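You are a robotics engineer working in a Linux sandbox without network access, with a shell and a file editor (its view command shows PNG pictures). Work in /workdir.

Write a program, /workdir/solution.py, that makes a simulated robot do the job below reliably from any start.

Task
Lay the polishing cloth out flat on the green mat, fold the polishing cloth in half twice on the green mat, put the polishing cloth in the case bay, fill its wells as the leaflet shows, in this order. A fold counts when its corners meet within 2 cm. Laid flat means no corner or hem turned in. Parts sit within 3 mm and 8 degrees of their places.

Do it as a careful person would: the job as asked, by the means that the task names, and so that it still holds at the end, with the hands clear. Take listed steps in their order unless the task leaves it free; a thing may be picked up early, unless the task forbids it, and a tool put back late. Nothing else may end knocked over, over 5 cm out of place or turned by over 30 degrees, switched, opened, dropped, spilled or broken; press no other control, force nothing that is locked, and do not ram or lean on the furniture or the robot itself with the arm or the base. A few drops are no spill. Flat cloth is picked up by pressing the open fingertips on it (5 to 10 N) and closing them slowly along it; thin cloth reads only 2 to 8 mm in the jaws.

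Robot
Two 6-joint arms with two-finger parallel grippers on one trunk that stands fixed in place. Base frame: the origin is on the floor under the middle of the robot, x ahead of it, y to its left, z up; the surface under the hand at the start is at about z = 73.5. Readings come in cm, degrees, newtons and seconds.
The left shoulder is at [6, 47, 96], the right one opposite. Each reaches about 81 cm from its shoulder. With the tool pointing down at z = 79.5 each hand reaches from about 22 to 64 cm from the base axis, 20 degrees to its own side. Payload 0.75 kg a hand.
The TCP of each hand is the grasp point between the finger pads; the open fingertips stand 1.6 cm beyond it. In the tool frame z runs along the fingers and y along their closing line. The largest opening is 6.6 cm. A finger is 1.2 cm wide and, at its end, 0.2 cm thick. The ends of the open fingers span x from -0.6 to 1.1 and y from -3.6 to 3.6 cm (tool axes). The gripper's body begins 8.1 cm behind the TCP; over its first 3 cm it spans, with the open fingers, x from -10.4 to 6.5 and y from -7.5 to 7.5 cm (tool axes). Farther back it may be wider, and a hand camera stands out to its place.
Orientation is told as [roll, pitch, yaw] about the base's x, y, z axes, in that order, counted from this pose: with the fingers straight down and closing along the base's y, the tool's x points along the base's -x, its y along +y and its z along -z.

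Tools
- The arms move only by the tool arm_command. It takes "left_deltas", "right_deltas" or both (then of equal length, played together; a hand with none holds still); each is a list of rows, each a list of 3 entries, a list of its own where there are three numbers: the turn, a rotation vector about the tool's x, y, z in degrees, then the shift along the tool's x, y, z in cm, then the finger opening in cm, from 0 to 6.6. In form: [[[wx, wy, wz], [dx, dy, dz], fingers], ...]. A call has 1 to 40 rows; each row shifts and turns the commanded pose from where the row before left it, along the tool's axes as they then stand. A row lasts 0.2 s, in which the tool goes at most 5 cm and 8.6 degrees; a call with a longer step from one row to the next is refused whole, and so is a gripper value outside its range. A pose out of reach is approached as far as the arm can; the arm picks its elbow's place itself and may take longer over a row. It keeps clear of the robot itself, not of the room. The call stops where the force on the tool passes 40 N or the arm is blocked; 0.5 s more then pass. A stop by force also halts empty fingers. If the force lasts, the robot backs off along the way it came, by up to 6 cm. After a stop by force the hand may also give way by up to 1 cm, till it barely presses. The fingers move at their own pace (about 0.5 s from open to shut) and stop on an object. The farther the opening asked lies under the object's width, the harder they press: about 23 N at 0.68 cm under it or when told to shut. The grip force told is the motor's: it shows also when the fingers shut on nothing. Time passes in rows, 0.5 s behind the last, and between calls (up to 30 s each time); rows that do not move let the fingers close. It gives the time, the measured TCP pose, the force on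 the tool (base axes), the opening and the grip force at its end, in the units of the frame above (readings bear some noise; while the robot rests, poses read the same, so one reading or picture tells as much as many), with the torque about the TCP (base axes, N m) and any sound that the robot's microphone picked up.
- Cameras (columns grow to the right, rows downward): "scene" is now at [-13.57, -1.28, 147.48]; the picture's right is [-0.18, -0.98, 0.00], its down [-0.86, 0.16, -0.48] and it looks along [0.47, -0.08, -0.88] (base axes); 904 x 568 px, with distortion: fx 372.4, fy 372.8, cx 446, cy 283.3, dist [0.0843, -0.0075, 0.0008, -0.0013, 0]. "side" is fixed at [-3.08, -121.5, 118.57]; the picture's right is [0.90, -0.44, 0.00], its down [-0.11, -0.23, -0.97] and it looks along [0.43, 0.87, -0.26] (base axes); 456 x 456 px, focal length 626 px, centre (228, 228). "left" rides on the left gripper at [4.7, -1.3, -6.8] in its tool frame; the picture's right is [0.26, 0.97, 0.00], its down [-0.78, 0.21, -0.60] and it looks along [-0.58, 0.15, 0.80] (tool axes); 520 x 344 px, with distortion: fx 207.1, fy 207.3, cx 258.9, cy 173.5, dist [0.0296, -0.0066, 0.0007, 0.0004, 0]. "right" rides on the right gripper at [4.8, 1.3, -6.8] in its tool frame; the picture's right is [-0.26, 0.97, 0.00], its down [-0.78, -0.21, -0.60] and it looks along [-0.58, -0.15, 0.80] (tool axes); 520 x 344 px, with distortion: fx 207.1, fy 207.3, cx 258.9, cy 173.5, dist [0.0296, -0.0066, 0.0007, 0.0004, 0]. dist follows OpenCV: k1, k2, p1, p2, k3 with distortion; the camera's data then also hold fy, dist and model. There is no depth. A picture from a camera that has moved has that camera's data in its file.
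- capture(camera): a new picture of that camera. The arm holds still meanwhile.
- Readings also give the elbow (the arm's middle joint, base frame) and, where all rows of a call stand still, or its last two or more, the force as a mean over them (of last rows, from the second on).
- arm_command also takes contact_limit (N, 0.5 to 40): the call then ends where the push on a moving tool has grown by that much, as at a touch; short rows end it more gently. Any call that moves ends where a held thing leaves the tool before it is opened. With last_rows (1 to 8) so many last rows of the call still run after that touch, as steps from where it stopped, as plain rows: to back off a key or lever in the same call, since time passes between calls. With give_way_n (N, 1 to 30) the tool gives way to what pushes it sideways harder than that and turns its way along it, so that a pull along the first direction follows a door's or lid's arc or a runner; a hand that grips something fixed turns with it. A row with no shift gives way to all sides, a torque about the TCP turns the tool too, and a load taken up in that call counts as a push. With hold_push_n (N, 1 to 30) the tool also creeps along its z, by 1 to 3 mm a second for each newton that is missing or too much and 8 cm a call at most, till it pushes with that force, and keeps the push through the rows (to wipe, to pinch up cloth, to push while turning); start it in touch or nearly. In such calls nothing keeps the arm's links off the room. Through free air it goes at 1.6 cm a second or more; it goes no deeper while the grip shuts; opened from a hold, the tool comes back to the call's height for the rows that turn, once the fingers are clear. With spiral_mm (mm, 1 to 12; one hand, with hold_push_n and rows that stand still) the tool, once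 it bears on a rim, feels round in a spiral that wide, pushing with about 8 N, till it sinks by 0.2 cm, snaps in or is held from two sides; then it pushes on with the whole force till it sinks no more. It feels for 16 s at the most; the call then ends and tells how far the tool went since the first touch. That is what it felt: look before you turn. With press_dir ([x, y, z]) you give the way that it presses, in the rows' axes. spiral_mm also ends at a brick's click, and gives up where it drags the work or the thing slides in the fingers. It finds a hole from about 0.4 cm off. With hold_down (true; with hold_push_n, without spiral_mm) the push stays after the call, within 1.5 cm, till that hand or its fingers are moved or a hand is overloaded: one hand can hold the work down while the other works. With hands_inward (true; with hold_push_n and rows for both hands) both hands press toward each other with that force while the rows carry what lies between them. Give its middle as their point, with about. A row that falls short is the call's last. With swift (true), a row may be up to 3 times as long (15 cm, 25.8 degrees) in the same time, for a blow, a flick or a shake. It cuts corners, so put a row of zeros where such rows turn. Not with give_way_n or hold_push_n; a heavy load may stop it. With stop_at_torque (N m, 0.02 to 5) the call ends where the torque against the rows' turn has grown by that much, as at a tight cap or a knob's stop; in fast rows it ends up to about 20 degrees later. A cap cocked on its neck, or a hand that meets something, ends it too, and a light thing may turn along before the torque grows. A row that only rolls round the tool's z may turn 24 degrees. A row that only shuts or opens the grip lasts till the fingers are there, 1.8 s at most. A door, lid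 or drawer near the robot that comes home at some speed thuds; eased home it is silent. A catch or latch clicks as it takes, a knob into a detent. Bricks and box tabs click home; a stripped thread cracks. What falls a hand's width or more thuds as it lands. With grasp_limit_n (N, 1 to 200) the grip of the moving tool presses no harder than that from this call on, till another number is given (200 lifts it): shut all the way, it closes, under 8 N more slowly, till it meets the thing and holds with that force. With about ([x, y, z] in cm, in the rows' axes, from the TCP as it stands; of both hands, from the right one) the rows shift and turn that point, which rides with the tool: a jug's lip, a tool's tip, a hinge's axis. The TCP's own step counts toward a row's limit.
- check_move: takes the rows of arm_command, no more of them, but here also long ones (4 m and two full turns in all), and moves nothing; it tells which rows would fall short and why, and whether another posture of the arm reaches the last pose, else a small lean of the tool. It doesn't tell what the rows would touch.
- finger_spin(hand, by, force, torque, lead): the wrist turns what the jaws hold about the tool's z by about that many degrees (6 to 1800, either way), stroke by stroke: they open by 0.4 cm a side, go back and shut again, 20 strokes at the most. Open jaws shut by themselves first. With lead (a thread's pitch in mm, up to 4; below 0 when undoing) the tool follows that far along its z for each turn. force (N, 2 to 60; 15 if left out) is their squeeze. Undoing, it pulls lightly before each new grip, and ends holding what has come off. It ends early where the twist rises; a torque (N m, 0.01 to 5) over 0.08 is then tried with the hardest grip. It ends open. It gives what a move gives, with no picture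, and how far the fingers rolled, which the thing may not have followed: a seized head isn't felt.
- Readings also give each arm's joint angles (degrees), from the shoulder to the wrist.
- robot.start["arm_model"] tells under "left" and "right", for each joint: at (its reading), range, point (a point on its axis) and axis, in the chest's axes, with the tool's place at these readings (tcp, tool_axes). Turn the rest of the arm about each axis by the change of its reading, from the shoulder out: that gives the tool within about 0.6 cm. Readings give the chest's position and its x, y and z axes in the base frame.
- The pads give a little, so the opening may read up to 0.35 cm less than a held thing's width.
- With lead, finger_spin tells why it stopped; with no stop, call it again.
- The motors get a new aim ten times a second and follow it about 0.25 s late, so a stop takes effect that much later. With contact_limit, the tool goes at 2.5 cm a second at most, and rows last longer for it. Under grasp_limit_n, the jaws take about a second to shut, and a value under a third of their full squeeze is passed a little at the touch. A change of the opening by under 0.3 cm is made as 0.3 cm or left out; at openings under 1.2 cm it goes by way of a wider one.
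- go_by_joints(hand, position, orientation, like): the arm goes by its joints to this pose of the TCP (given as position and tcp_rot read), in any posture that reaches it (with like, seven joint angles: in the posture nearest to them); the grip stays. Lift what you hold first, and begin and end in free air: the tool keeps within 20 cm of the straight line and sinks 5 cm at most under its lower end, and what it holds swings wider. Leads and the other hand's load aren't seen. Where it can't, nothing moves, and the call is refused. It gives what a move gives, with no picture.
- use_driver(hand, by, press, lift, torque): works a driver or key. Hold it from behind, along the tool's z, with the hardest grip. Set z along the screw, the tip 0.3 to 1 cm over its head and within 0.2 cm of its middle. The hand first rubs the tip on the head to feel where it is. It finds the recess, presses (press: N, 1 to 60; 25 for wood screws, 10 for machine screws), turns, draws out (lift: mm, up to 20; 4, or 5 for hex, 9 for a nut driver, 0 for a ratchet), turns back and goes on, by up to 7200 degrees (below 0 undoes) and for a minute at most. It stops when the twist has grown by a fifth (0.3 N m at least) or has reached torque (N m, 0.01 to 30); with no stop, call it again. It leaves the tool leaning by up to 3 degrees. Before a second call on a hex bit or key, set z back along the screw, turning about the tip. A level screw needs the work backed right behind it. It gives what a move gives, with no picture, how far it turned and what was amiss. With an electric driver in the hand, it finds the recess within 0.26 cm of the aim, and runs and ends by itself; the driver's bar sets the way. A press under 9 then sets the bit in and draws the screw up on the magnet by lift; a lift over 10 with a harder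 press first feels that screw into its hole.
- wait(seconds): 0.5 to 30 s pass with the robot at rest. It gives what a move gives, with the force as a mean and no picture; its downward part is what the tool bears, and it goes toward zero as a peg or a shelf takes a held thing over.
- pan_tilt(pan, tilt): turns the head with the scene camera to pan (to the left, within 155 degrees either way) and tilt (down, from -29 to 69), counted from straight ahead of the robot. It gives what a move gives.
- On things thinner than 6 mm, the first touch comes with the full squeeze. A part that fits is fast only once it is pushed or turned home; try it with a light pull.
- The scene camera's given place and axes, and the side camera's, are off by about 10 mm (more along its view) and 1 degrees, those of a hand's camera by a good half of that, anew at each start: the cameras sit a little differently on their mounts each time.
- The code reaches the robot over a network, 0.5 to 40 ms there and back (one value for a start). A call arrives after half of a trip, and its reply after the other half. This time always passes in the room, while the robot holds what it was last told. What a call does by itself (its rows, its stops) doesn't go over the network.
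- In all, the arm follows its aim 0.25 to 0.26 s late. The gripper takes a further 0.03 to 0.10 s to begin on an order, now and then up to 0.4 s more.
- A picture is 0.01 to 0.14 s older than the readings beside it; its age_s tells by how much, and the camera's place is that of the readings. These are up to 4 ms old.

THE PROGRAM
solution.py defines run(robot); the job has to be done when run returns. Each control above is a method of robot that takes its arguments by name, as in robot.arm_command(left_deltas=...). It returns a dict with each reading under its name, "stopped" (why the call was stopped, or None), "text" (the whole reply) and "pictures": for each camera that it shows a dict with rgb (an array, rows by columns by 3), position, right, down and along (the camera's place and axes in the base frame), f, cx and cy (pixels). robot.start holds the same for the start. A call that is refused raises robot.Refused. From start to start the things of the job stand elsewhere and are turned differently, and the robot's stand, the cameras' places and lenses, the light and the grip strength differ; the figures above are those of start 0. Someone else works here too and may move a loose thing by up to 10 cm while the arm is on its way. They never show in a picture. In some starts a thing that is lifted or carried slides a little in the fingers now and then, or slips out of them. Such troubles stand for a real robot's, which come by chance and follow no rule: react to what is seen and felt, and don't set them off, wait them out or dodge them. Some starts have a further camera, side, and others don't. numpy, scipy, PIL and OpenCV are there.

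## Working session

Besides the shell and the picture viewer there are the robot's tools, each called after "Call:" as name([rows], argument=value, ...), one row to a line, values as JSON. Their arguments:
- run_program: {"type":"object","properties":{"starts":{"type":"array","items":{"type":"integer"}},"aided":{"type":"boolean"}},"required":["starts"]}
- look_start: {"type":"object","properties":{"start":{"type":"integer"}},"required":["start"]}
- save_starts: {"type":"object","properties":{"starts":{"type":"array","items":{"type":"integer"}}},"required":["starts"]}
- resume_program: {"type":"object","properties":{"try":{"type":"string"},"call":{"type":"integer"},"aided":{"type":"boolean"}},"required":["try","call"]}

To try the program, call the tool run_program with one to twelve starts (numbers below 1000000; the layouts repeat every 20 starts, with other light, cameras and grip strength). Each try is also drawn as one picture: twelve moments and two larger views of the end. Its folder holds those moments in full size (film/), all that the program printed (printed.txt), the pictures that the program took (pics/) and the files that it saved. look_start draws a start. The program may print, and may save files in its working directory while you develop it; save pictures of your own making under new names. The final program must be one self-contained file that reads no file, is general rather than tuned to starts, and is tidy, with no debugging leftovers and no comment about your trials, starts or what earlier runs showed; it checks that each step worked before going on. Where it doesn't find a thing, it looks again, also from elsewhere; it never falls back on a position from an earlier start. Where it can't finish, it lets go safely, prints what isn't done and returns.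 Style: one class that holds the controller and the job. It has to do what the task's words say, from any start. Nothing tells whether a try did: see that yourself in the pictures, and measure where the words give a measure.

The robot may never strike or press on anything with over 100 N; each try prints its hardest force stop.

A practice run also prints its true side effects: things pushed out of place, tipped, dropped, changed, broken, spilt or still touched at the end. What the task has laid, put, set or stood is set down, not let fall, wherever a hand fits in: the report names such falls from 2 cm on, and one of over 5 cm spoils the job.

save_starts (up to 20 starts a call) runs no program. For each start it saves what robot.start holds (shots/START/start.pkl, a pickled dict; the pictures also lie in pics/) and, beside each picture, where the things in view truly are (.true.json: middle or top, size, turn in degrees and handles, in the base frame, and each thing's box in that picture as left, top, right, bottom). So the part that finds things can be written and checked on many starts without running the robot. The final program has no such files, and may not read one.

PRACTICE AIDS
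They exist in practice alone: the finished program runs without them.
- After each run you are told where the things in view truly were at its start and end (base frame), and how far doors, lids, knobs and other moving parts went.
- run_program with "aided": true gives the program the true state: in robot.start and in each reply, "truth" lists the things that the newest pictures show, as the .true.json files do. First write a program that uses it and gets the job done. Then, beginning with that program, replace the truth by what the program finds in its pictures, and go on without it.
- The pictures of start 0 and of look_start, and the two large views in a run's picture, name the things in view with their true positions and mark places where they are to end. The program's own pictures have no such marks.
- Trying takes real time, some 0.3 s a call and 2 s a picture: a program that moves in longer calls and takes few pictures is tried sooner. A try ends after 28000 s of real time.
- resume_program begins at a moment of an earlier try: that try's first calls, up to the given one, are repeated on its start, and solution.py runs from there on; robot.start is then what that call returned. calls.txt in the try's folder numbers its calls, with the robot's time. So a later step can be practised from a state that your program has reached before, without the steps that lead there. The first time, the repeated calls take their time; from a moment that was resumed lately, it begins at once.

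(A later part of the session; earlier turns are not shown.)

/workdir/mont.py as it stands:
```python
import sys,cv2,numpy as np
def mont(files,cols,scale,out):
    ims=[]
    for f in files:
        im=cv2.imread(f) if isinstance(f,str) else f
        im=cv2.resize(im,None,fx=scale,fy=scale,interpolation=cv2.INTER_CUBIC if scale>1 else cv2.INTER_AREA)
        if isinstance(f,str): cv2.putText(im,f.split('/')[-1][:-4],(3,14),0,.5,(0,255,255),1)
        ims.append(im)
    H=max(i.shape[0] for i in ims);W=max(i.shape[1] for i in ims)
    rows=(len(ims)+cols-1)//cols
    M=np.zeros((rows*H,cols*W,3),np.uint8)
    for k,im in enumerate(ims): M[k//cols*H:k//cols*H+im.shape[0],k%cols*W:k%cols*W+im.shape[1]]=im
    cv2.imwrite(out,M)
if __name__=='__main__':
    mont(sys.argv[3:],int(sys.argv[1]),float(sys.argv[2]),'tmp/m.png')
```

View /workdir/tmp/m.png

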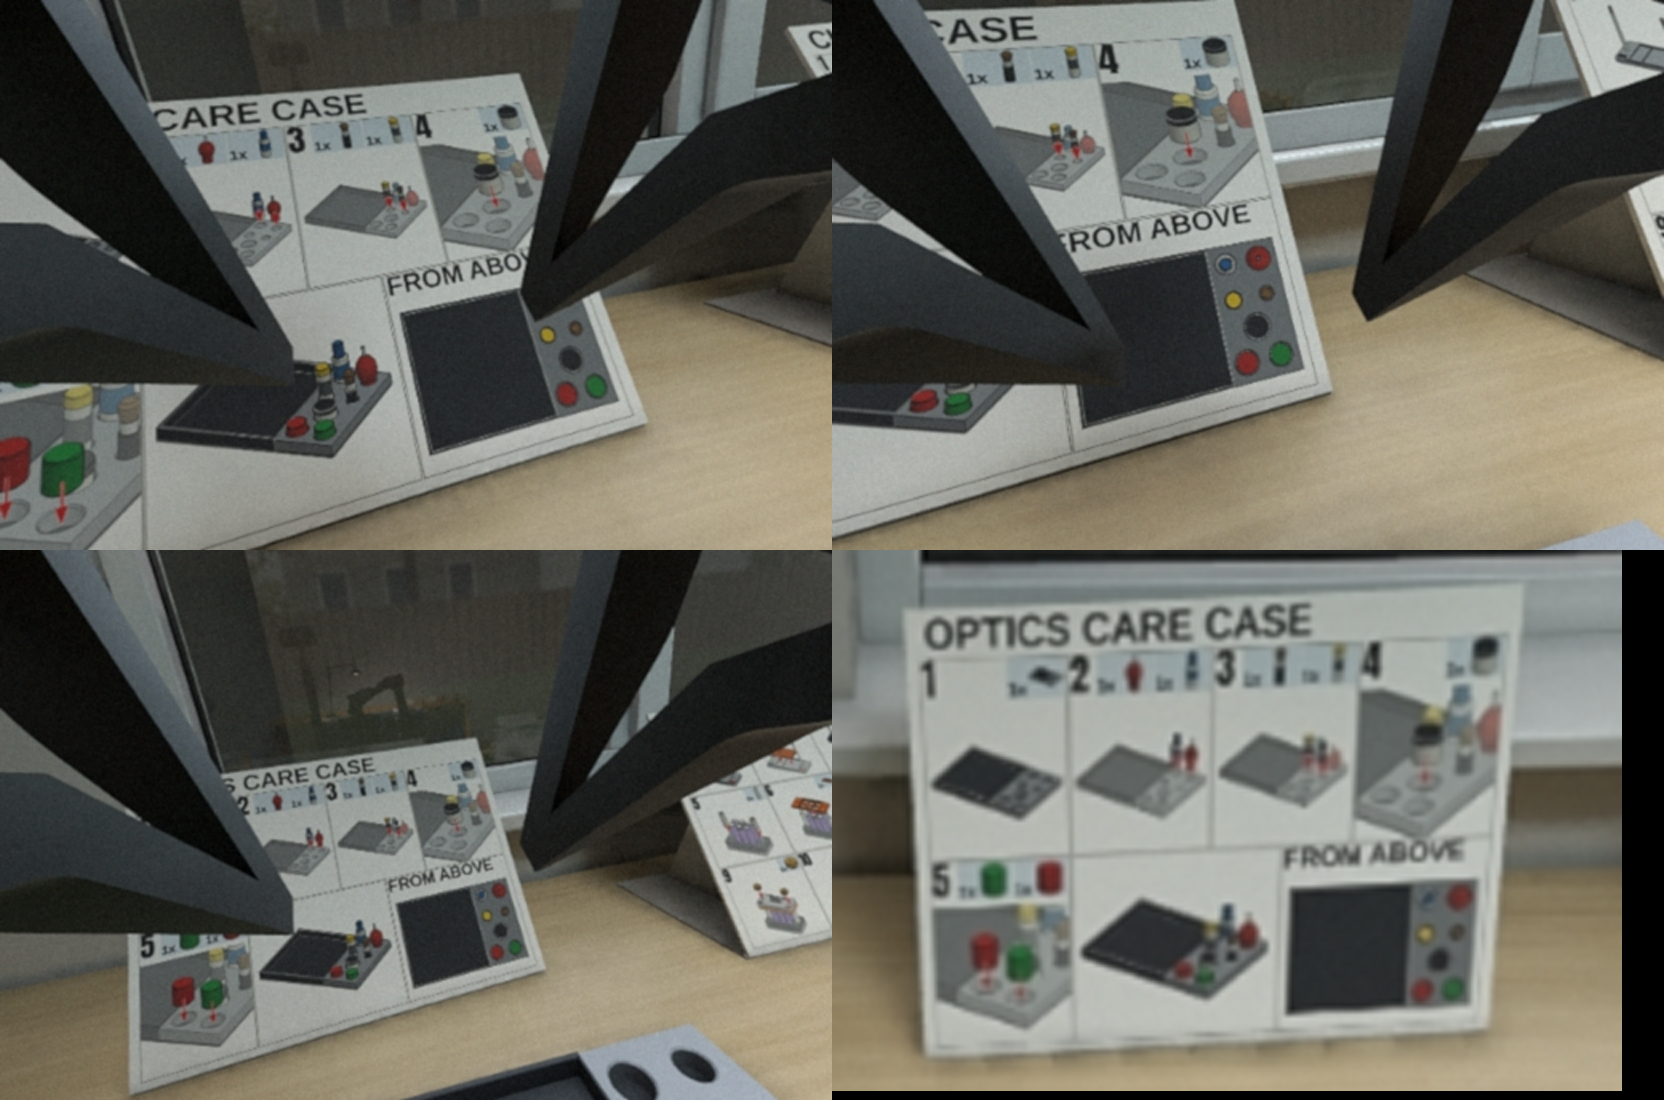

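View /workdir/tmp/m2.png

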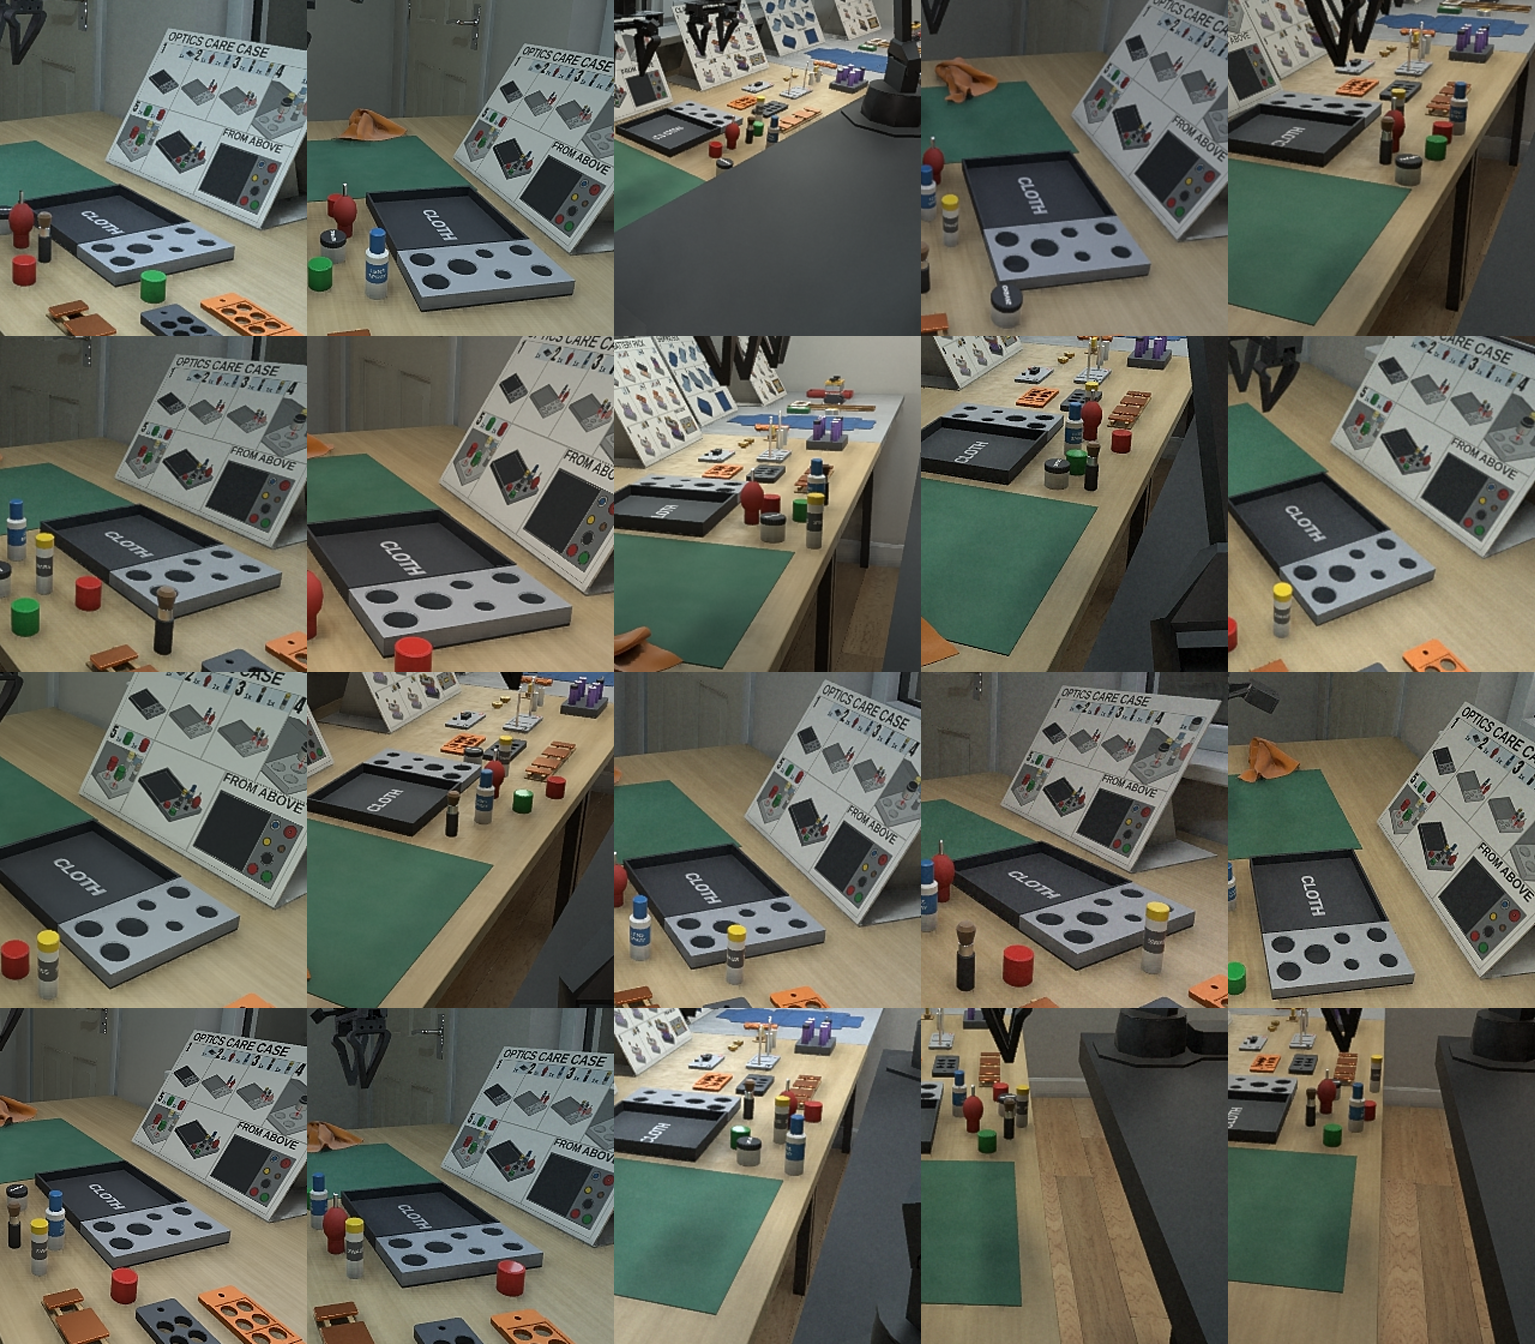

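```bash
cd /workdir; cat > base.py <<'EOF'
import numpy as np, cv2, time, pickle
from scipy.spatial.transform import Rotation as Rot
R0=np.diag([-1.,1,-1])
H=('left','right')
A=lambda *a: np.array(a,float)
def rot(rpy): return Rot.from_euler('xyz',rpy,degrees=True).as_matrix()@R0
def rpy(R): return Rot.from_matrix(R@R0).as_euler('xyz',degrees=True)
def rv(v): return Rot.from_rotvec(v,degrees=True).as_matrix()
SH={'left':A(6,47,96),'right':A(6,-47,96)}
def reach_ok(h,p,R,m=1.0):
    w=p-20*R[:,2]-SH[h]; r=np.hypot(w[0],w[1]); d=np.linalg.norm(w)
    if d>60.55-m: return False
    a=np.degrees(np.arctan2(r,w[2])-np.arccos((30.6**2+d*d-900)/(2*30.6*d)))
    return a<81.3-2*m
def ori(h,p,yaw=None,tilt=None,m=1.0):
    d=p-SH[h]; az=np.degrees(np.arctan2(d[1],d[0]))
    if yaw is None: yaw=az
    ax=A(np.sin(np.radians(az)),-np.cos(np.radians(az)),0)
    for t in ([tilt] if tilt is not None else range(0,91,2)):
        R=rv(ax*t)@rot([0,0,yaw])
        if tilt is not None or reach_ok(h,p,R,m): return R
    raise RuntimeError(f'out of reach {h} {p}')
class Base:
    def __init__(s,robot):
        s.robot=robot; s.r=robot.start; s.truth=robot.start.get('truth')
        s.P={h:np.array(s.r[h+'_position']) for h in H}
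        s.R={h:rot(s.r[h+'_tcp_rot']) for h in H}
        s.G={h:6.6 for h in H}
        s.n=0
    def meas(s,h): return np.array(s.r[h+'_position']),rot(s.r[h+'_tcp_rot'])
    def show(s,h,tag=''):
        r=s.r
        print(f"{tag} t={r['clock']} {h} cmd {s.P[h].round(2)} {rpy(s.R[h]).round(1)} meas {r[h+'_position']} {r[h+'_tcp_rot']} F {r[h+'_ft_force']} op {r[h+'_opening']} gf {r[h+'_grip_force']} stop {r['stopped']}")
    def play(s,paths,**kw):
        n=max(len(p) for p in paths.values())
        for k in range(0,n,40):
            args={}
            for h,path in paths.items():
                path=list(path)+[path[-1]]*(n-len(path)); rows=[]
                for p,R,g in path[k:k+40]:
                    rows.append([Rot.from_matrix(s.R[h].T@R).as_rotvec(degrees=True).tolist(),(s.R[h].T@(p-s.P[h])).tolist(),float(g)])
                    s.P[h],s.R[h],s.G[h]=p.copy(),R.copy(),g
                args[h+'_deltas']=rows
            s.r=s.robot.arm_command(**args,**kw)
            if s.r['stopped']:
                print('STOP',s.r['stopped'])
                for h in paths: s.P[h]=s.meas(h)[0]
                break
        return s.r
    def path(s,ways,step=3.,ang=7.):
        cur={h:(s.P[h],s.R[h],s.G[h]) for h in ways[0]}; out={h:[] for h in cur}
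        for w in ways:
            tg={}
            for h in cur:
                t=list(w.get(h,cur[h]))+[None]*2
                tg[h]=(np.array(t[0],float),cur[h][1] if t[1] is None else t[1],cur[h][2] if t[2] is None else t[2])
            v={h:Rot.from_matrix(cur[h][1].T@tg[h][1]).as_rotvec(degrees=True) for h in cur}
            n=int(max(1,*[np.ceil(max(np.linalg.norm(tg[h][0]-cur[h][0])/step,np.linalg.norm(v[h])/ang)) for h in cur]))
            for h in cur:
                for i in range(1,n+1):
                    out[h].append((cur[h][0]+(tg[h][0]-cur[h][0])*i/n,cur[h][1]@rv(v[h]*i/n),tg[h][2]))
            cur=tg
        return out
    def move(s,h,p,R=None,g=None,step=3.,**kw):
        return s.play(s.path([{h:(p,R,g)}],step),**kw)
    def move2(s,l,r,step=3.,**kw):
        return s.play(s.path([{'left':l,'right':r}],step),**kw)
    def grip(s,h,gs,**kw):
        return s.play({h:[(s.P[h],s.R[h],g) for g in gs]},**kw)
    def cap(s,cam):
        r=s.robot.capture(camera=cam)
        if 'truth' in r: s.truth=r['truth']
        return r['pictures'][cam]
    def thing(s,name):
        for t in s.truth:
            if t['name']==name: return t
    def cloth(s,tag=''):
        s.cap('scene'); t=s.thing('polishing cloth')
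        print(tag,'CLOTH',t and (t['centre'],t['own_corners'],t['top_z'],t['lies_open']))
        return t and np.array(t['own_corners'])
    def park(s):
        s.move2((A(28,47,102),rot([0,0,0])),(A(28,-47,102),rot([0,0,0])),4.5)
    def pinch(s,h,p,R,op=3.,force=6):
        s.move(h,p+A(0,0,7),R,op)
        s.move(h,p+A(0,0,2.8),R,op,2); s.show(h,'above')
        s.grip(h,[op]*6,hold_push_n=force); s.show(h,'pressed')
        s.grip(h,list(np.linspace(op,0,10)[1:])+[0,0],hold_push_n=force); s.show(h,'closed')
        s.P[h]=s.P[h]+R[:,2]*((s.meas(h)[0]-s.P[h])@R[:,2]+0.3)
EOF
cat > solution.py <<'EOF'
import sys; sys.path.insert(0,'/workdir')
from base import *
def run(robot):
    b=Base(robot); b.park(); robot.pan_tilt(pan=12,tilt=45)
    c=b.cloth()
    h='left'
    # press on bare mat
    p=A(42,15,73.7); R=ori(h,p)
    b.move(h,p+A(0,0,8),R,3); b.show(h,'above')
    b.move(h,p+A(0,0,0),R,3,1,contact_limit=5); b.show(h,'contact'); print(b.r['text'][:300])
    b.move(h,p+A(0,0,8),R,3); b.show(h,'above')
    b.move(h,p+A(0,0,3),R,3); b.show(h,'above')
    b.grip(h,[3]*8,hold_push_n=6); b.show(h,'push'); print(b.r['text'])
    b.grip(h,[3]*3); b.show(h,'still')
    b.move(h,p+A(0,0,8),R,3); b.show(h,'above')
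    b.P[h]=b.meas(h)[0]
    cen=np.array(b.thing('polishing cloth')['centre'])
    d=cen-c[2]; d[2]=0; d/=np.linalg.norm(d)
    p=c[2]+d*2.0
    R=rot([0,0,np.degrees(np.arctan2(d[1],d[0]))])
    b.move(h,p+A(0,0,12),R,3); b.cap('left')
    b.pinch(h,p,R,3.); b.cap('left')
    b.move(h,p+A(0,0,6),step=1); b.show(h,'lift'); b.cap('left'); b.cloth()
    t=time.time()
    b.move(h,A(42,25,100)); b.cloth(); b.cap('side')
    p=A(42,15,120); b.move(h,p,ori(h,p,tilt=30)); b.show(h,'hang'); b.cloth(); b.cap('side'); b.cap('left')
    robot.wait(seconds=2); b.cloth()
    p=A(55,22,116); b.move(h,p,ori(h,p,tilt=45)); 
    p=A(36,-3,78); b.move(h,p,ori(h,p)); b.show(h,'laid'); b.cloth()
    b.grip(h,[3,3]); b.move(h,p+A(0,0,15)); b.park(); b.cloth()
    print(time.time()-t)
EOF
```

```text
(no output)
```

Call:
run_program(starts=[0], aided=true)

```text
start 0: the program ran to its end; ended at 46 s after 36 calls; force stops 0; side effects: none; picture: runs/003_start0/film.png
truly, at the start (base frame, cm): polishing cloth middle [51.6, 38.3, 74.9], its own corners [[55.9, 45.3, 72.0], [48.5, 39.7, 73.6], [42.5, 30.1, 73.6], [62.6, 35.6, 73.6]], 27% lying open; green mat top [51.0, 6.0, 73.7], turned -90.0 degrees; case bay top [56.5, -25.0, 73.9], turned -90.0 degrees; lens spray middle [32.7, -27.9, 77.9], turned 76.0 degrees; dust blower middle [41.3, -27.2, 77.9], turned -83.0 degrees; swab tube middle [33.1, -17.2, 77.3], turned -169.0 degrees; dusting brush middle [42.0, -33.4, 77.1], turned -109.0 degrees; grease pot middle [41.3, -20.6, 75.3], turned 159.0 degrees; colour filter middle [36.6, -38.0, 75.1], turned -121.0 degrees; colour filter middle [49.2, -49.6, 75.1], turned 172.0 degrees; optics care case middle [56.5, -30.0, 74.7], turned -90.0 degrees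; narrow copper plate middle [37.0, -49.5, 74.9], turned -90.0 degrees; wide copper plate middle [37.0, -54.5, 74.9], turned -90.0 degrees; plate rest middle [37.0, -58.5, 74.1], turned 0.0 degrees; wide copper plate middle [37.0, -61.3, 74.9], turned -90.0 degrees; lower cell frame middle [47.0, -60.0, 74.1], turned -90.0 degrees
truly, at the end (base frame, cm): polishing cloth middle [51.6, 38.3, 74.9], its own corners [[55.9, 45.3, 72.0], [48.5, 39.8, 73.6], [42.0, 30.8, 73.6], [62.6, 35.6, 73.6]], 27% lying open; green mat top [51.0, 6.0, 73.7], turned -90.0 degrees; case bay top [56.5, -25.0, 73.9], turned -90.0 degrees; lens spray middle [32.7, -27.9, 77.9], turned 76.0 degrees; dust blower middle [41.3, -27.2, 77.9], turned -83.0 degrees; swab tube middle [33.1, -17.2, 77.3], turned -169.0 degrees; dusting brush middle [42.0, -33.4, 77.1], turned -109.0 degrees; grease pot middle [41.3, -20.6, 75.3], turned 159.0 degrees; colour filter middle [36.6, -38.0, 75.1], turned -121.0 degrees; colour filter middle [49.2, -49.6, 75.1], turned 172.0 degrees; narrow copper plate middle [37.0, -49.5, 74.9], turned -90.0 degrees; wide copper plate middle [37.0, -54.5, 74.9], turned -90.0 degrees; plate rest middle [37.0, -58.5, 74.1], turned 0.0 degrees; wide copper plate middle [37.0, -61.3, 74.9], turned -90.0 degrees; narrow copper plate middle [37.0, -66.7, 74.9], turned -90.0 degrees; lower cell frame middle [47.0, -60.0, 74.1], turned -90.0 degrees
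.6, 0.2]
left_elbow: [24.38, 30.69, 114.09]
right_position: [28.06, -46.87, 102.03]
right_tcp_rot: [0.5, -0.2, 0.0]
right_ft_force: [0.0, 0.7, -1.2]
right_mean force: [-0.56, 0.33, -0.53]
right_wrist_torque: [-0.09, -0.11, -0.01]
right_opening: 6.59
right_grip_force: 0.1
right_joint angles: [-0.1, -26.0, 0.0, 122.9, 0.5, 83.0, -0.2]
right_elbow: [-1.8, -47.0, 125.59]
left joints allow a turn about the tool's z of: [170.0, -170.0]
chest position: [-0.03, 0.01, 96.0]
chest axes: [[1.0, 0.0, 0.0002], [0.0, 1.0, 0.0], [-0.0002, 0.0, 1.0]]
head pan, tilt: [12.0, 44.9]
still t=16.1 left cmd [42.  15.  76.7] [  0.    0.  -41.6] meas [42.28, 14.79, 75.57] [-0.3, -1.1, -41.0] F [-5.4, 5.7, 14.6] op 2.98 gf 0.0 stop None
above t=17.1 left cmd [42.  15.  81.7] [  0.    0.  -41.6] meas [41.92, 15.14, 78.6] [-0.3, 0.1, -41.0] F [6.5, -5.5, -5.2] op 3.01 gf 0.0 stop None
above t=22.1 left cmd [43.99 31.44 76.4 ] [ 0.  0. 42.] meas [44.15, 30.81, 77.47] [-1.5, 0.4, 42.3] F [1.8, -0.5, 3.8] op 3.01 gf 0.0 stop None
pressed t=23.8 left cmd [43.99 31.44 76.4 ] [ 0.  0. 42.] meas [44.11, 30.84, 75.65] [-1.4, 0.5, 42.4] F [0.6, -0.4, 3.4] op 3.01 gf 0.1 stop None
closed t=27.2 left cmd [43.99 31.44 76.4 ] [ 0.  0. 42.] meas [44.31, 30.68, 75.31] [-2.0, 0.2, 42.4] F [-5.5, 1.2, 9.8] op 0.0 gf 17.8 stop None
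lift t=28.7 left cmd [43.99 31.44 79.6 ] [ 0.  0. 42.] meas [43.69, 31.03, 78.62] [-0.4, 0.9, 42.4] F [7.2, -2.7, -4.8] op 0.0 gf 18.0 stop None
 CLOTH ([51.6, 38.3, 74.9], [[55.9, 45.3, 72.0], [48.5, 39.8, 73.6], [42.0, 30.8, 73.6], [62.6, 35.6, 73.6]], 78.7, 0.27)
 CLOTH ([51.6, 38.3, 74.9], [[55.9, 45.3, 72.0], [48.5, 39.8, 73.6], [42.0, 30.8, 73.6], [62.6, 35.6, 73.6]], 78.7, 0.27)
hang t=34.3 left cmd [ 42.  15. 120.] [ -0.  -30.  -41.6] meas [41.95, 15.83, 119.53] [-0.6, -30.2, -40.1] F [-5.5, 4.3, -4.9] op 0.0 gf 18.0 stop None
 CLOTH ([51.6, 38.3, 74.9], [[55.9, 45.3, 72.0], [48.5, 39.8, 73.6], [42.0, 30.8, 73.6], [62.6, 35.6, 73.6]], 78.7, 0.27)
 CLOTH ([51.6, 38.3, 74.9], [[55.9, 45.3, 72.0], [48.5, 39.8, 73.6], [42.0, 30.8, 73.6], [62.6, 35.6, 73.6]], 78.7, 0.27)
laid t=42.7 left cmd [36. -3. 78.] [  0.   0. -59.] meas [36.52, -2.86, 77.88] [0.2, -0.6, -57.8] F [-10.9, 16.0, 2.6] op 0.0 gf 17.8 stop None
 CLOTH ([51.6, 38.3, 74.9], [[55.9, 45.3, 72.0], [48.5, 39.8, 73.6], [42.0, 30.8, 73.6], [62.6, 35.6, 73.6]], 78.7, 0.27)
 CLOTH ([51.6, 38.3, 74.9], [[55.9, 45.3, 72.0], [48.5, 39.8, 73.6], [42.0, 30.8, 73.6], [62.6, 35.6, 73.6]], 78.7, 0.27)
16.566112518310547
```

```bash
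cd /workdir; grep -E "cmd|STOP|left_mean|push" runs/003_start0/printed.txt | head -12 | cut -c1-250; sed -n 3,6p runs/003_start0/printed.txt | cut -c1-300; ls runs/003_start0/pics/*_left.png; python3 mont.py 3 1 $(ls runs/003_start0/pics/*_left.png | sed -n 2,4p)
```

```text
above t=7.2 left cmd [42.  15.  81.7] [  0.    0.  -41.6] meas [41.9, 15.19, 81.93] [-0.5, 0.1, -40.8] F [-8.0, 6.8, 0.8] op 3.01 gf 0.0 stop None
STOP stopped in row 8 (left hand): the force on the tool changed by as much as was asked; the commanded pose now lies on the row's line, as far along as the tool got
contact t=10.8 left cmd [42.31 14.78 75.57] [  0.    0.  -41.6] meas [42.31, 14.78, 75.57] [-0.4, -0.5, -41.0] F [0.6, -0.1, 0.3] op 3.01 gf 0.6 stop stopped in row 8 (left hand): the force on the tool changed by as much as was asked; the commanded p
above t=11.9 left cmd [42.  15.  81.7] [  0.    0.  -41.6] meas [42.0, 15.11, 81.01] [-0.3, -0.1, -41.0] F [10.1, -8.0, -3.9] op 3.01 gf 0.1 stop None
above t=12.9 left cmd [42.  15.  76.7] [  0.    0.  -41.6] meas [42.3, 14.78, 77.4] [-0.3, -1.2, -41.0] F [1.9, -0.4, 2.5] op 3.01 gf 0.1 stop None
push t=15.0 left cmd [42.  15.  76.7] [  0.    0.  -41.6] meas [42.28, 14.79, 75.57] [-0.3, -1.1, -41.0] F [-6.6, 5.6, 13.5] op 2.98 gf 0.1 stop None
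left_mean force: [-1.01, 1.59, 6.01]
still t=16.1 left cmd [42.  15.  76.7] [  0.    0.  -41.6] meas [42.28, 14.79, 75.57] [-0.3, -1.1, -41.0] F [-5.4, 5.7, 14.6] op 2.98 gf 0.0 stop None
above t=17.1 left cmd [42.  15.  81.7] [  0.    0.  -41.6] meas [41.92, 15.14, 78.6] [-0.3, 0.1, -41.0] F [6.5, -5.5, -5.2] op 3.01 gf 0.0 stop None
above t=22.1 left cmd [43.99 31.44 76.4 ] [ 0.  0. 42.] meas [44.15, 30.81, 77.47] [-1.5, 0.4, 42.3] F [1.8, -0.5, 3.8] op 3.01 gf 0.0 stop None
pressed t=23.8 left cmd [43.99 31.44 76.4 ] [ 0.  0. 42.] meas [44.11, 30.84, 75.65] [-1.4, 0.5, 42.4] F [0.6, -0.4, 3.4] op 3.01 gf 0.1 stop None
closed t=27.2 left cmd [43.99 31.44 76.4 ] [ 0.  0. 42.] meas [44.31, 30.68, 75.31] [-2.0, 0.2, 42.4] F [-5.5, 1.2, 9.8] op 0.0 gf 17.8 stop None
STOP stopped in row 8 (left hand): the force on the tool changed by as much as was asked; the commanded pose now lies on the row's line, as far along as the tool got
contact t=10.8 left cmd [42.31 14.78 75.57] [  0.    0.  -41.6] meas [42.31, 14.78, 75.57] [-0.4, -0.5, -41.0] F [0.6, -0.1, 0.3] op 3.01 gf 0.6 stop stopped in row 8 (left hand): the force on the tool changed by as much as was asked; the commanded pose now lies on the row's line, as far along as th
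clock: 10.8
left_position: [42.31, 14.78, 75.57]
runs/003_start0/pics/000_left.png
runs/003_start0/pics/014_left.png
runs/003_start0/pics/021_left.png
runs/003_start0/pics/023_left.png
runs/003_start0/pics/031_left.png
```

View /workdir/tmp/m.png

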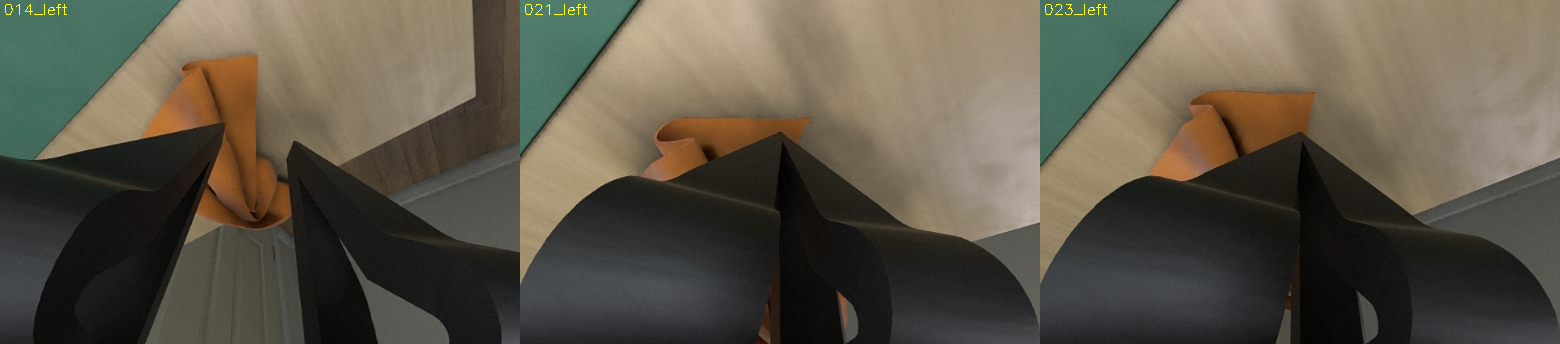

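```bash
cd /workdir; python3 - <<'EOF'
s=open('base.py').read()
s=s.replace("""            if s.r['stopped']:
                print""","""            s.log.append(({h:(s.P[h].copy(),s.R[h].copy()) for h in H},list(paths),kw,{k:v for k,v in s.r.items() if k not in('text','truth','pictures')}))
            if s.r['stopped']:
                print""").replace("s.n=0","s.n=0; s.log=[]")
open('base.py','w').write(s)
EOF
cat > solution.py <<'EOF'
import sys; sys.path.insert(0,'/workdir')
from base import *
def run(robot):
    b=Base(robot); b.park(); robot.pan_tilt(pan=12,tilt=45)
    rng=np.random.default_rng(0)
    for i in range(24):
        w={}
        for h,sg in(('left',1),('right',-1)):
            p=A(rng.uniform(30,60),sg*rng.uniform(12,45),rng.uniform(90,105))
            if i%2: p=b.P[h]+rng.normal(0,1.2,3); w[h]=(p,b.R[h])
            else: w[h]=(p,ori(h,p,yaw=rng.uniform(-60,60),m=2))
        b.play(b.path([w],4))
    pickle.dump((robot.start['arm_model'],b.log),open('log.pkl','wb'))
    b.park()
    c=b.cloth()
    h='left'
    for op,ins,dz in((3,2.5,-1.6),(4.5,3.,-1.6),(6,3.5,-1.6)):
        p=A(43.0,32.5,73.5) if 0 else c[2]+A(0.75,-0.3,0)*ins
        R=rot([0,0,0])
        b.move(h,p+A(0,0,7),R,op); b.cap(h)
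        b.move(h,p+A(0,0,1.6+dz),R,op,1); b.show(h,'down'); b.cap(h)
        b.grip(h,list(np.linspace(op,0,10)[1:])+[0,0]); b.show(h,'closed'); b.cap(h)
        b.move(h,p+A(0,0,6),step=1); b.show(h,'lift'); b.cap('left'); c=b.cloth()
        if c[2][2]>75: break
    t=time.time()
    b.move(h,A(42,25,100)); b.cloth(); b.cap('side')
    p=A(42,15,120); b.move(h,p,ori(h,p,tilt=30)); b.show(h,'hang'); b.cloth(); b.cap('side'); b.cap('left')
    robot.wait(seconds=2); b.cloth()
    p=A(55,22,116); b.move(h,p,ori(h,p,tilt=45)); 
    p=A(36,-3,78); b.move(h,p,ori(h,p)); b.show(h,'laid'); b.cloth()
    b.grip(h,[3,3]); b.move(h,p+A(0,0,15)); b.park(); b.cloth()
    print(time.time()-t)
EOF
```

```text
(no output)
```

Call:
run_program(starts=[0], aided=true)

```text
start 0: the program ran to its end; ended at 72 s after 53 calls; force stops 0; side effects: none; picture: runs/004_start0/film.png
truly, at the start (base frame, cm): polishing cloth middle [51.6, 38.3, 74.9], its own corners [[55.9, 45.3, 72.0], [48.5, 39.7, 73.6], [42.5, 30.1, 73.6], [62.6, 35.6, 73.6]], 27% lying open; green mat top [51.0, 6.0, 73.7], turned -90.0 degrees; case bay top [56.5, -25.0, 73.9], turned -90.0 degrees; lens spray middle [32.7, -27.9, 77.9], turned 76.0 degrees; dust blower middle [41.3, -27.2, 77.9], turned -83.0 degrees; swab tube middle [33.1, -17.2, 77.3], turned -169.0 degrees; dusting brush middle [42.0, -33.4, 77.1], turned -109.0 degrees; grease pot middle [41.3, -20.6, 75.3], turned 159.0 degrees; colour filter middle [36.6, -38.0, 75.1], turned -121.0 degrees; colour filter middle [49.2, -49.6, 75.1], turned 172.0 degrees; optics care case middle [56.5, -30.0, 74.7], turned -90.0 degrees; narrow copper plate middle [37.0, -49.5, 74.9], turned -90.0 degrees; wide copper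 plate middle [37.0, -54.5, 74.9], turned -90.0 degrees; plate rest middle [37.0, -58.5, 74.1], turned 0.0 degrees; wide copper plate middle [37.0, -61.3, 74.9], turned -90.0 degrees; lower cell frame middle [47.0, -60.0, 74.1], turned -90.0 degrees
truly, at the end (base frame, cm): polishing cloth middle [48.0, 8.4, 75.3], its own corners [[54.1, 24.0, 73.8], [52.6, 9.5, 73.8], [34.5, -4.2, 74.3], [47.8, 4.4, 73.8]], 28% lying open; green mat top [51.0, 6.0, 73.7], turned -90.0 degrees; case bay top [56.5, -25.0, 73.9], turned -90.0 degrees; lens spray middle [32.7, -27.9, 77.9], turned 76.0 degrees; dust blower middle [41.3, -27.2, 77.9], turned -83.0 degrees; swab tube middle [33.1, -17.2, 77.3], turned -169.0 degrees; dusting brush middle [42.0, -33.4, 77.1], turned -109.0 degrees; grease pot middle [41.3, -20.6, 75.3], turned 159.0 degrees; colour filter middle [36.6, -38.0, 75.1], turned -121.0 degrees; colour filter middle [49.2, -49.6, 75.1], turned 172.0 degrees; narrow copper plate middle [37.0, -49.5, 74.9], turned -90.0 degrees; wide copper plate middle [37.0, -54.5, 74.9], turned -90.0 degrees; plate rest middle [37.0, -58.5, 74.1], turned 0.0 degrees; wide copper plate middle [37.0, -61.3, 74.9], turned -90.0 degrees; narrow copper plate middle [37.0, -66.7, 74.9], turned -90.0 degrees; lower cell frame middle [47.0, -60.0, 74.1], turned -90.0 degrees
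 CLOTH ([51.6, 38.3, 74.9], [[55.9, 45.3, 72.0], [48.5, 39.7, 73.6], [42.5, 30.1, 73.6], [62.6, 35.6, 73.6]], 78.7, 0.27)
down t=48.1 left cmd [44.38 29.35 73.6 ] [0. 0. 0.] meas [44.59, 29.06, 75.18] [-1.0, -0.3, 0.0] F [-12.6, 7.2, 30.3] op 3.02 gf 0.2 stop None
closed t=50.9 left cmd [44.38 29.35 73.6 ] [0. 0. 0.] meas [45.32, 29.17, 75.26] [-1.2, -1.5, 0.2] F [-8.3, 6.3, 25.7] op 0.26 gf 14.7 stop None
lift t=52.6 left cmd [44.38 29.35 79.6 ] [0. 0. 0.] meas [44.31, 29.35, 78.84] [-0.4, 0.7, 0.1] F [8.3, -2.1, -5.1] op 0.22 gf 14.6 stop None
 CLOTH ([51.5, 38.0, 75.2], [[56.0, 45.3, 71.8], [48.4, 39.8, 73.6], [42.1, 29.7, 77.2], [62.8, 35.4, 73.6]], 78.8, 0.27)
 CLOTH ([46.3, 30.0, 80.7], [[51.0, 43.1, 73.6], [44.4, 32.7, 73.6], [39.9, 25.8, 97.1], [51.6, 20.0, 74.0]], 98.0, 0.2)
hang t=56.9 left cmd [ 42.  15. 120.] [  0.  -30.  -41.6] meas [42.03, 15.6, 119.75] [-0.5, -29.9, -40.6] F [-8.1, 8.3, -10.5] op 0.22 gf 14.9 stop None
 CLOTH ([45.1, 13.4, 100.0], [[45.1, 16.9, 80.6], [45.9, 9.1, 92.9], [41.6, 16.4, 116.8], [38.9, 11.1, 95.0]], 119.1, 0.11)
 CLOTH ([45.0, 14.3, 100.0], [[44.4, 18.2, 80.9], [46.5, 10.3, 92.8], [41.6, 16.4, 116.9], [39.7, 11.9, 94.8]], 119.2, 0.11)
laid t=65.4 left cmd [36. -3. 78.] [  0.   0. -59.] meas [36.21, -2.9, 77.91] [0.0, 0.2, -58.5] F [-10.8, 18.4, 1.4] op 0.22 gf 14.6 stop None
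 CLOTH ([48.0, 8.5, 75.4], [[54.1, 24.0, 73.8], [52.6, 9.5, 73.8], [35.6, -0.5, 76.0], [47.8, 4.4, 73.8]], 78.8, 0.27)
 CLOTH ([48.0, 8.4, 75.3], [[54.1, 24.0, 73.8], [52.6, 9.5, 73.8], [34.5, -4.2, 74.3], [47.8, 4.4, 73.8]], 78.9, 0.28)
34.3506498336792
```

```bash
cd /workdir; ls runs/004_start0/pics/*.png | tail -n +5 | tr '\n' ' '; python3 - <<'EOF'
import glob,cv2
from mont import mont
fs=sorted(glob.glob('runs/004_start0/pics/*.png'))[4:]
ims=[]
for f in fs:
    im=cv2.imread(f)
    if 'scene' in f: im=im[100:444,200:720].copy()
    if 'side' in f: im=cv2.resize(im,(344,344))
    cv2.putText(im,f[-13:-4],(3,14),0,.5,(0,255,255),1); ims.append(im)
mont(ims[1:],4,0.8,'tmp/m.png')
EOF
cat > ident.py <<'EOF'
import pickle,sys,numpy as np
from base import *
am,log=pickle.load(open(sys.argv[1],'rb'))
np.set_printoptions(precision=3,suppress=True,linewidth=150)
def fk(h,q):
    m=am[h]; R=np.eye(3); t=np.zeros(3); J=[]
    for i in range(7):
        a=R@np.array(m['axis'][i]); p=R@np.array(m['point'][i])+t
        if i==2: continue
        a/=np.linalg.norm(a)
        J.append((a,p)); Ri=rv(a*(q[i]-m['at'][i])); R=Ri@R; t=Ri@(t-p)+p
    P=R@np.array(m['tcp'])+t
    return P+A(0,0,96),R@np.array(m['tool_axes']).T,np.array([np.r_[np.cross(a,P-p),a] for a,p in J]).T
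for h in H:
    X=[];Y=[]
    for cmd,hs,kw,r in log:
        P,R,J=fk(h,r[h+'_joint angles'])
        p=np.array(r[h+'_position']);Rm=rot(r[h+'_tcp_rot'])
        e=np.r_[cmd[h][0]-p,Rot.from_matrix(cmd[h][1]@Rm.T).as_rotvec()]
        dq=np.degrees(np.linalg.solve(J,e))
        tau=J.T@np.r_[np.array(r[h+'_ft_force'])/100,r[h+'_wrist_torque']]
        X.append(tau);Y.append(dq)
        if h=='left': print(P-p,dq,tau)
    X=np.array(X);Y=np.array(Y)
    for j in range(6):
        c=np.polyfit(X[:,j],Y[:,j],1); print(h,j,c,Y[:,j].std().round(3),(Y[:,j]-np.polyval(c,X[:,j])).std().round(3))
EOF
python3 ident.py runs/004_start0/log.pkl
```

```text
runs/004_start0/pics/035_scene.png runs/004_start0/pics/037_left.png runs/004_start0/pics/039_left.png runs/004_start0/pics/042_left.png runs/004_start0/pics/044_left.png runs/004_start0/pics/045_scene.png runs/004_start0/pics/047_scene.png runs/004_start0/pics/048_side.png runs/004_start0/pics/050_scene.png runs/004_start0/pics/051_side.png runs/004_start0/pics/052_left.png runs/004_start0/pics/054_scene.png runs/004_start0/pics/058_scene.png runs/004_start0/pics/063_scene.png [ 0.02 -0.02  0.01] [ 0.447 -0.262 -0.147 -1.11   0.398  0.296] [ 0.073 -0.298 -2.293  0.152 -1.319  0.088]
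[-0.008 -0.041 -0.015] [ 0.209  0.707 -1.036 -0.556  0.508 -0.162] [-0.314  1.305  3.961 -0.     2.555  0.138]
[ 0.017  0.019 -0.023] [ 0.142  0.559 -0.858 -0.55   0.268  0.547] [ 0.287  1.229  4.064 -0.062  2.826 -0.112]
[ 0.03  -0.    -0.005] [ 0.453 -0.53   0.057 -0.265  0.582  0.663] [-0.107 -0.025 -3.077 -0.157 -2.285 -0.112]
[ 0.036 -0.027 -0.003] [ 0.405 -0.53  -0.842 -0.214  0.537  0.309] [-0.321  1.789  1.282 -0.183 -0.166 -0.132]
[-0.008 -0.047  0.06 ] [ 0.097  0.544 -1.067 -0.394  0.601 -0.021] [0.091 1.179 3.904 0.012 2.57  0.099]
[-0.002  0.008  0.025] [ 0.546 -0.947  0.195 -0.389  0.316  0.726] [-0.05  -0.447 -3.917 -0.116 -2.935 -0.119]
[-0.02  -0.001  0.039] [ 0.332  0.505  0.399 -0.491 -0.11   0.523] [-0.681 -2.246 -1.969 -0.271 -0.361 -0.078]
[ 0.041 -0.005  0.012] [-0.217  0.353  0.429 -0.504  0.007 -0.109] [-0.527 -1.511 -1.194 -0.012 -0.121  0.142]
[0.012 0.02  0.016] [ 0.18   0.834 -1.7   -0.722  0.852  0.517] [-0.573  1.227  3.742 -0.319  2.655 -0.079]
[-0.024 -0.031  0.02 ] [-0.141  1.018 -2.062 -0.779  1.12  -0.099] [0.398 2.091 4.377 0.06  3.231 0.051]
[0.051 0.011 0.011] [ 0.391 -0.935  0.237 -0.661  0.234  0.913] [-0.169 -0.531 -3.91  -0.081 -3.029 -0.091]
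[0.022 0.054 0.015] [ 0.615  0.691 -1.217 -0.614  0.673  0.723] [-0.431  1.509  4.179 -0.2    2.751 -0.12 ]
[ 0.006 -0.034 -0.017] [ 0.029 -0.479 -0.162 -0.548  0.44  -0.087] [ 0.303  0.191 -1.985  0.18  -1.659  0.109]
[ 0.032  0.004 -0.024] [ 0.547 -0.282  0.378 -0.5   -0.077  0.739] [ 0.466 -0.739 -2.661  0.132 -1.517 -0.13 ]
[-0.01   0.01  -0.041] [ 0.093  0.696 -1.208 -0.855  0.496 -0.11 ] [0.098 1.11  3.831 0.084 2.471 0.151]
[0.002 0.034 0.032] [ 0.039 -0.834  0.009 -0.791  0.381  0.057] [ 0.043 -0.473 -3.68   0.209 -2.479  0.101]
[-0.035 -0.009 -0.018] [ 0.455 -0.38  -0.123 -0.72   0.455  0.908] [-0.218 -0.625 -3.002 -0.168 -1.72  -0.129]
[0.023 0.039 0.02 ] [ 0.12   0.68  -1.289 -0.731  0.738  0.439] [0.078 0.891 3.418 0.034 1.96  0.139]
[ 0.019 -0.008  0.034] [ 0.331  0.511 -1.288 -0.522  0.442 -0.228] [-0.361  2.099  4.555 -0.165  3.729  0.099]
[0.024 0.048 0.034] [ 0.288  0.262 -0.729 -0.544 -0.01   0.142] [ 0.177  1.726  4.689  0.01   4.18  -0.019]
[0.011 0.05  0.037] [ 0.329 -1.009  0.472 -0.536  0.073 -0.102] [-0.265 -0.201 -3.605  0.065 -2.759  0.109]
[0.006 0.009 0.02 ] [ 0.34   0.545 -0.946 -0.517  0.241  0.506] [-0.335  1.297  4.029 -0.178  2.422 -0.111]
[-0.031 -0.066 -0.016] [-0.151  0.277 -0.743 -0.264 -0.021 -0.227] [ 0.06   2.459  4.703 -0.031  3.794  0.075]
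[-0.039 -0.024 -0.038] [-0.436 -0.412  0.594 -0.296 -0.577 -0.233] [0.21  0.241 1.241 0.018 1.444 0.105]
left 0 [-0.224  0.199] 0.257 0.248
left 1 [ 0.259 -0.074] 0.632 0.552
left 2 [-0.182 -0.355] 0.745 0.414
left 3 [-0.49  -0.582] 0.202 0.19
left 4 [0.025 0.327] 0.351 0.345
left 5 [-2.966  0.286] 0.383 0.204
right 0 [-0.659 -0.017] 0.247 0.166
right 1 [ 0.147 -0.255] 0.49 0.466
right 2 [-0.115  0.137] 0.452 0.263
right 3 [-0.214 -0.146] 0.184 0.18
right 4 [-0.028 -0.073] 0.241 0.232
right 5 [-3.055 -0.007] 0.417 0.195
```

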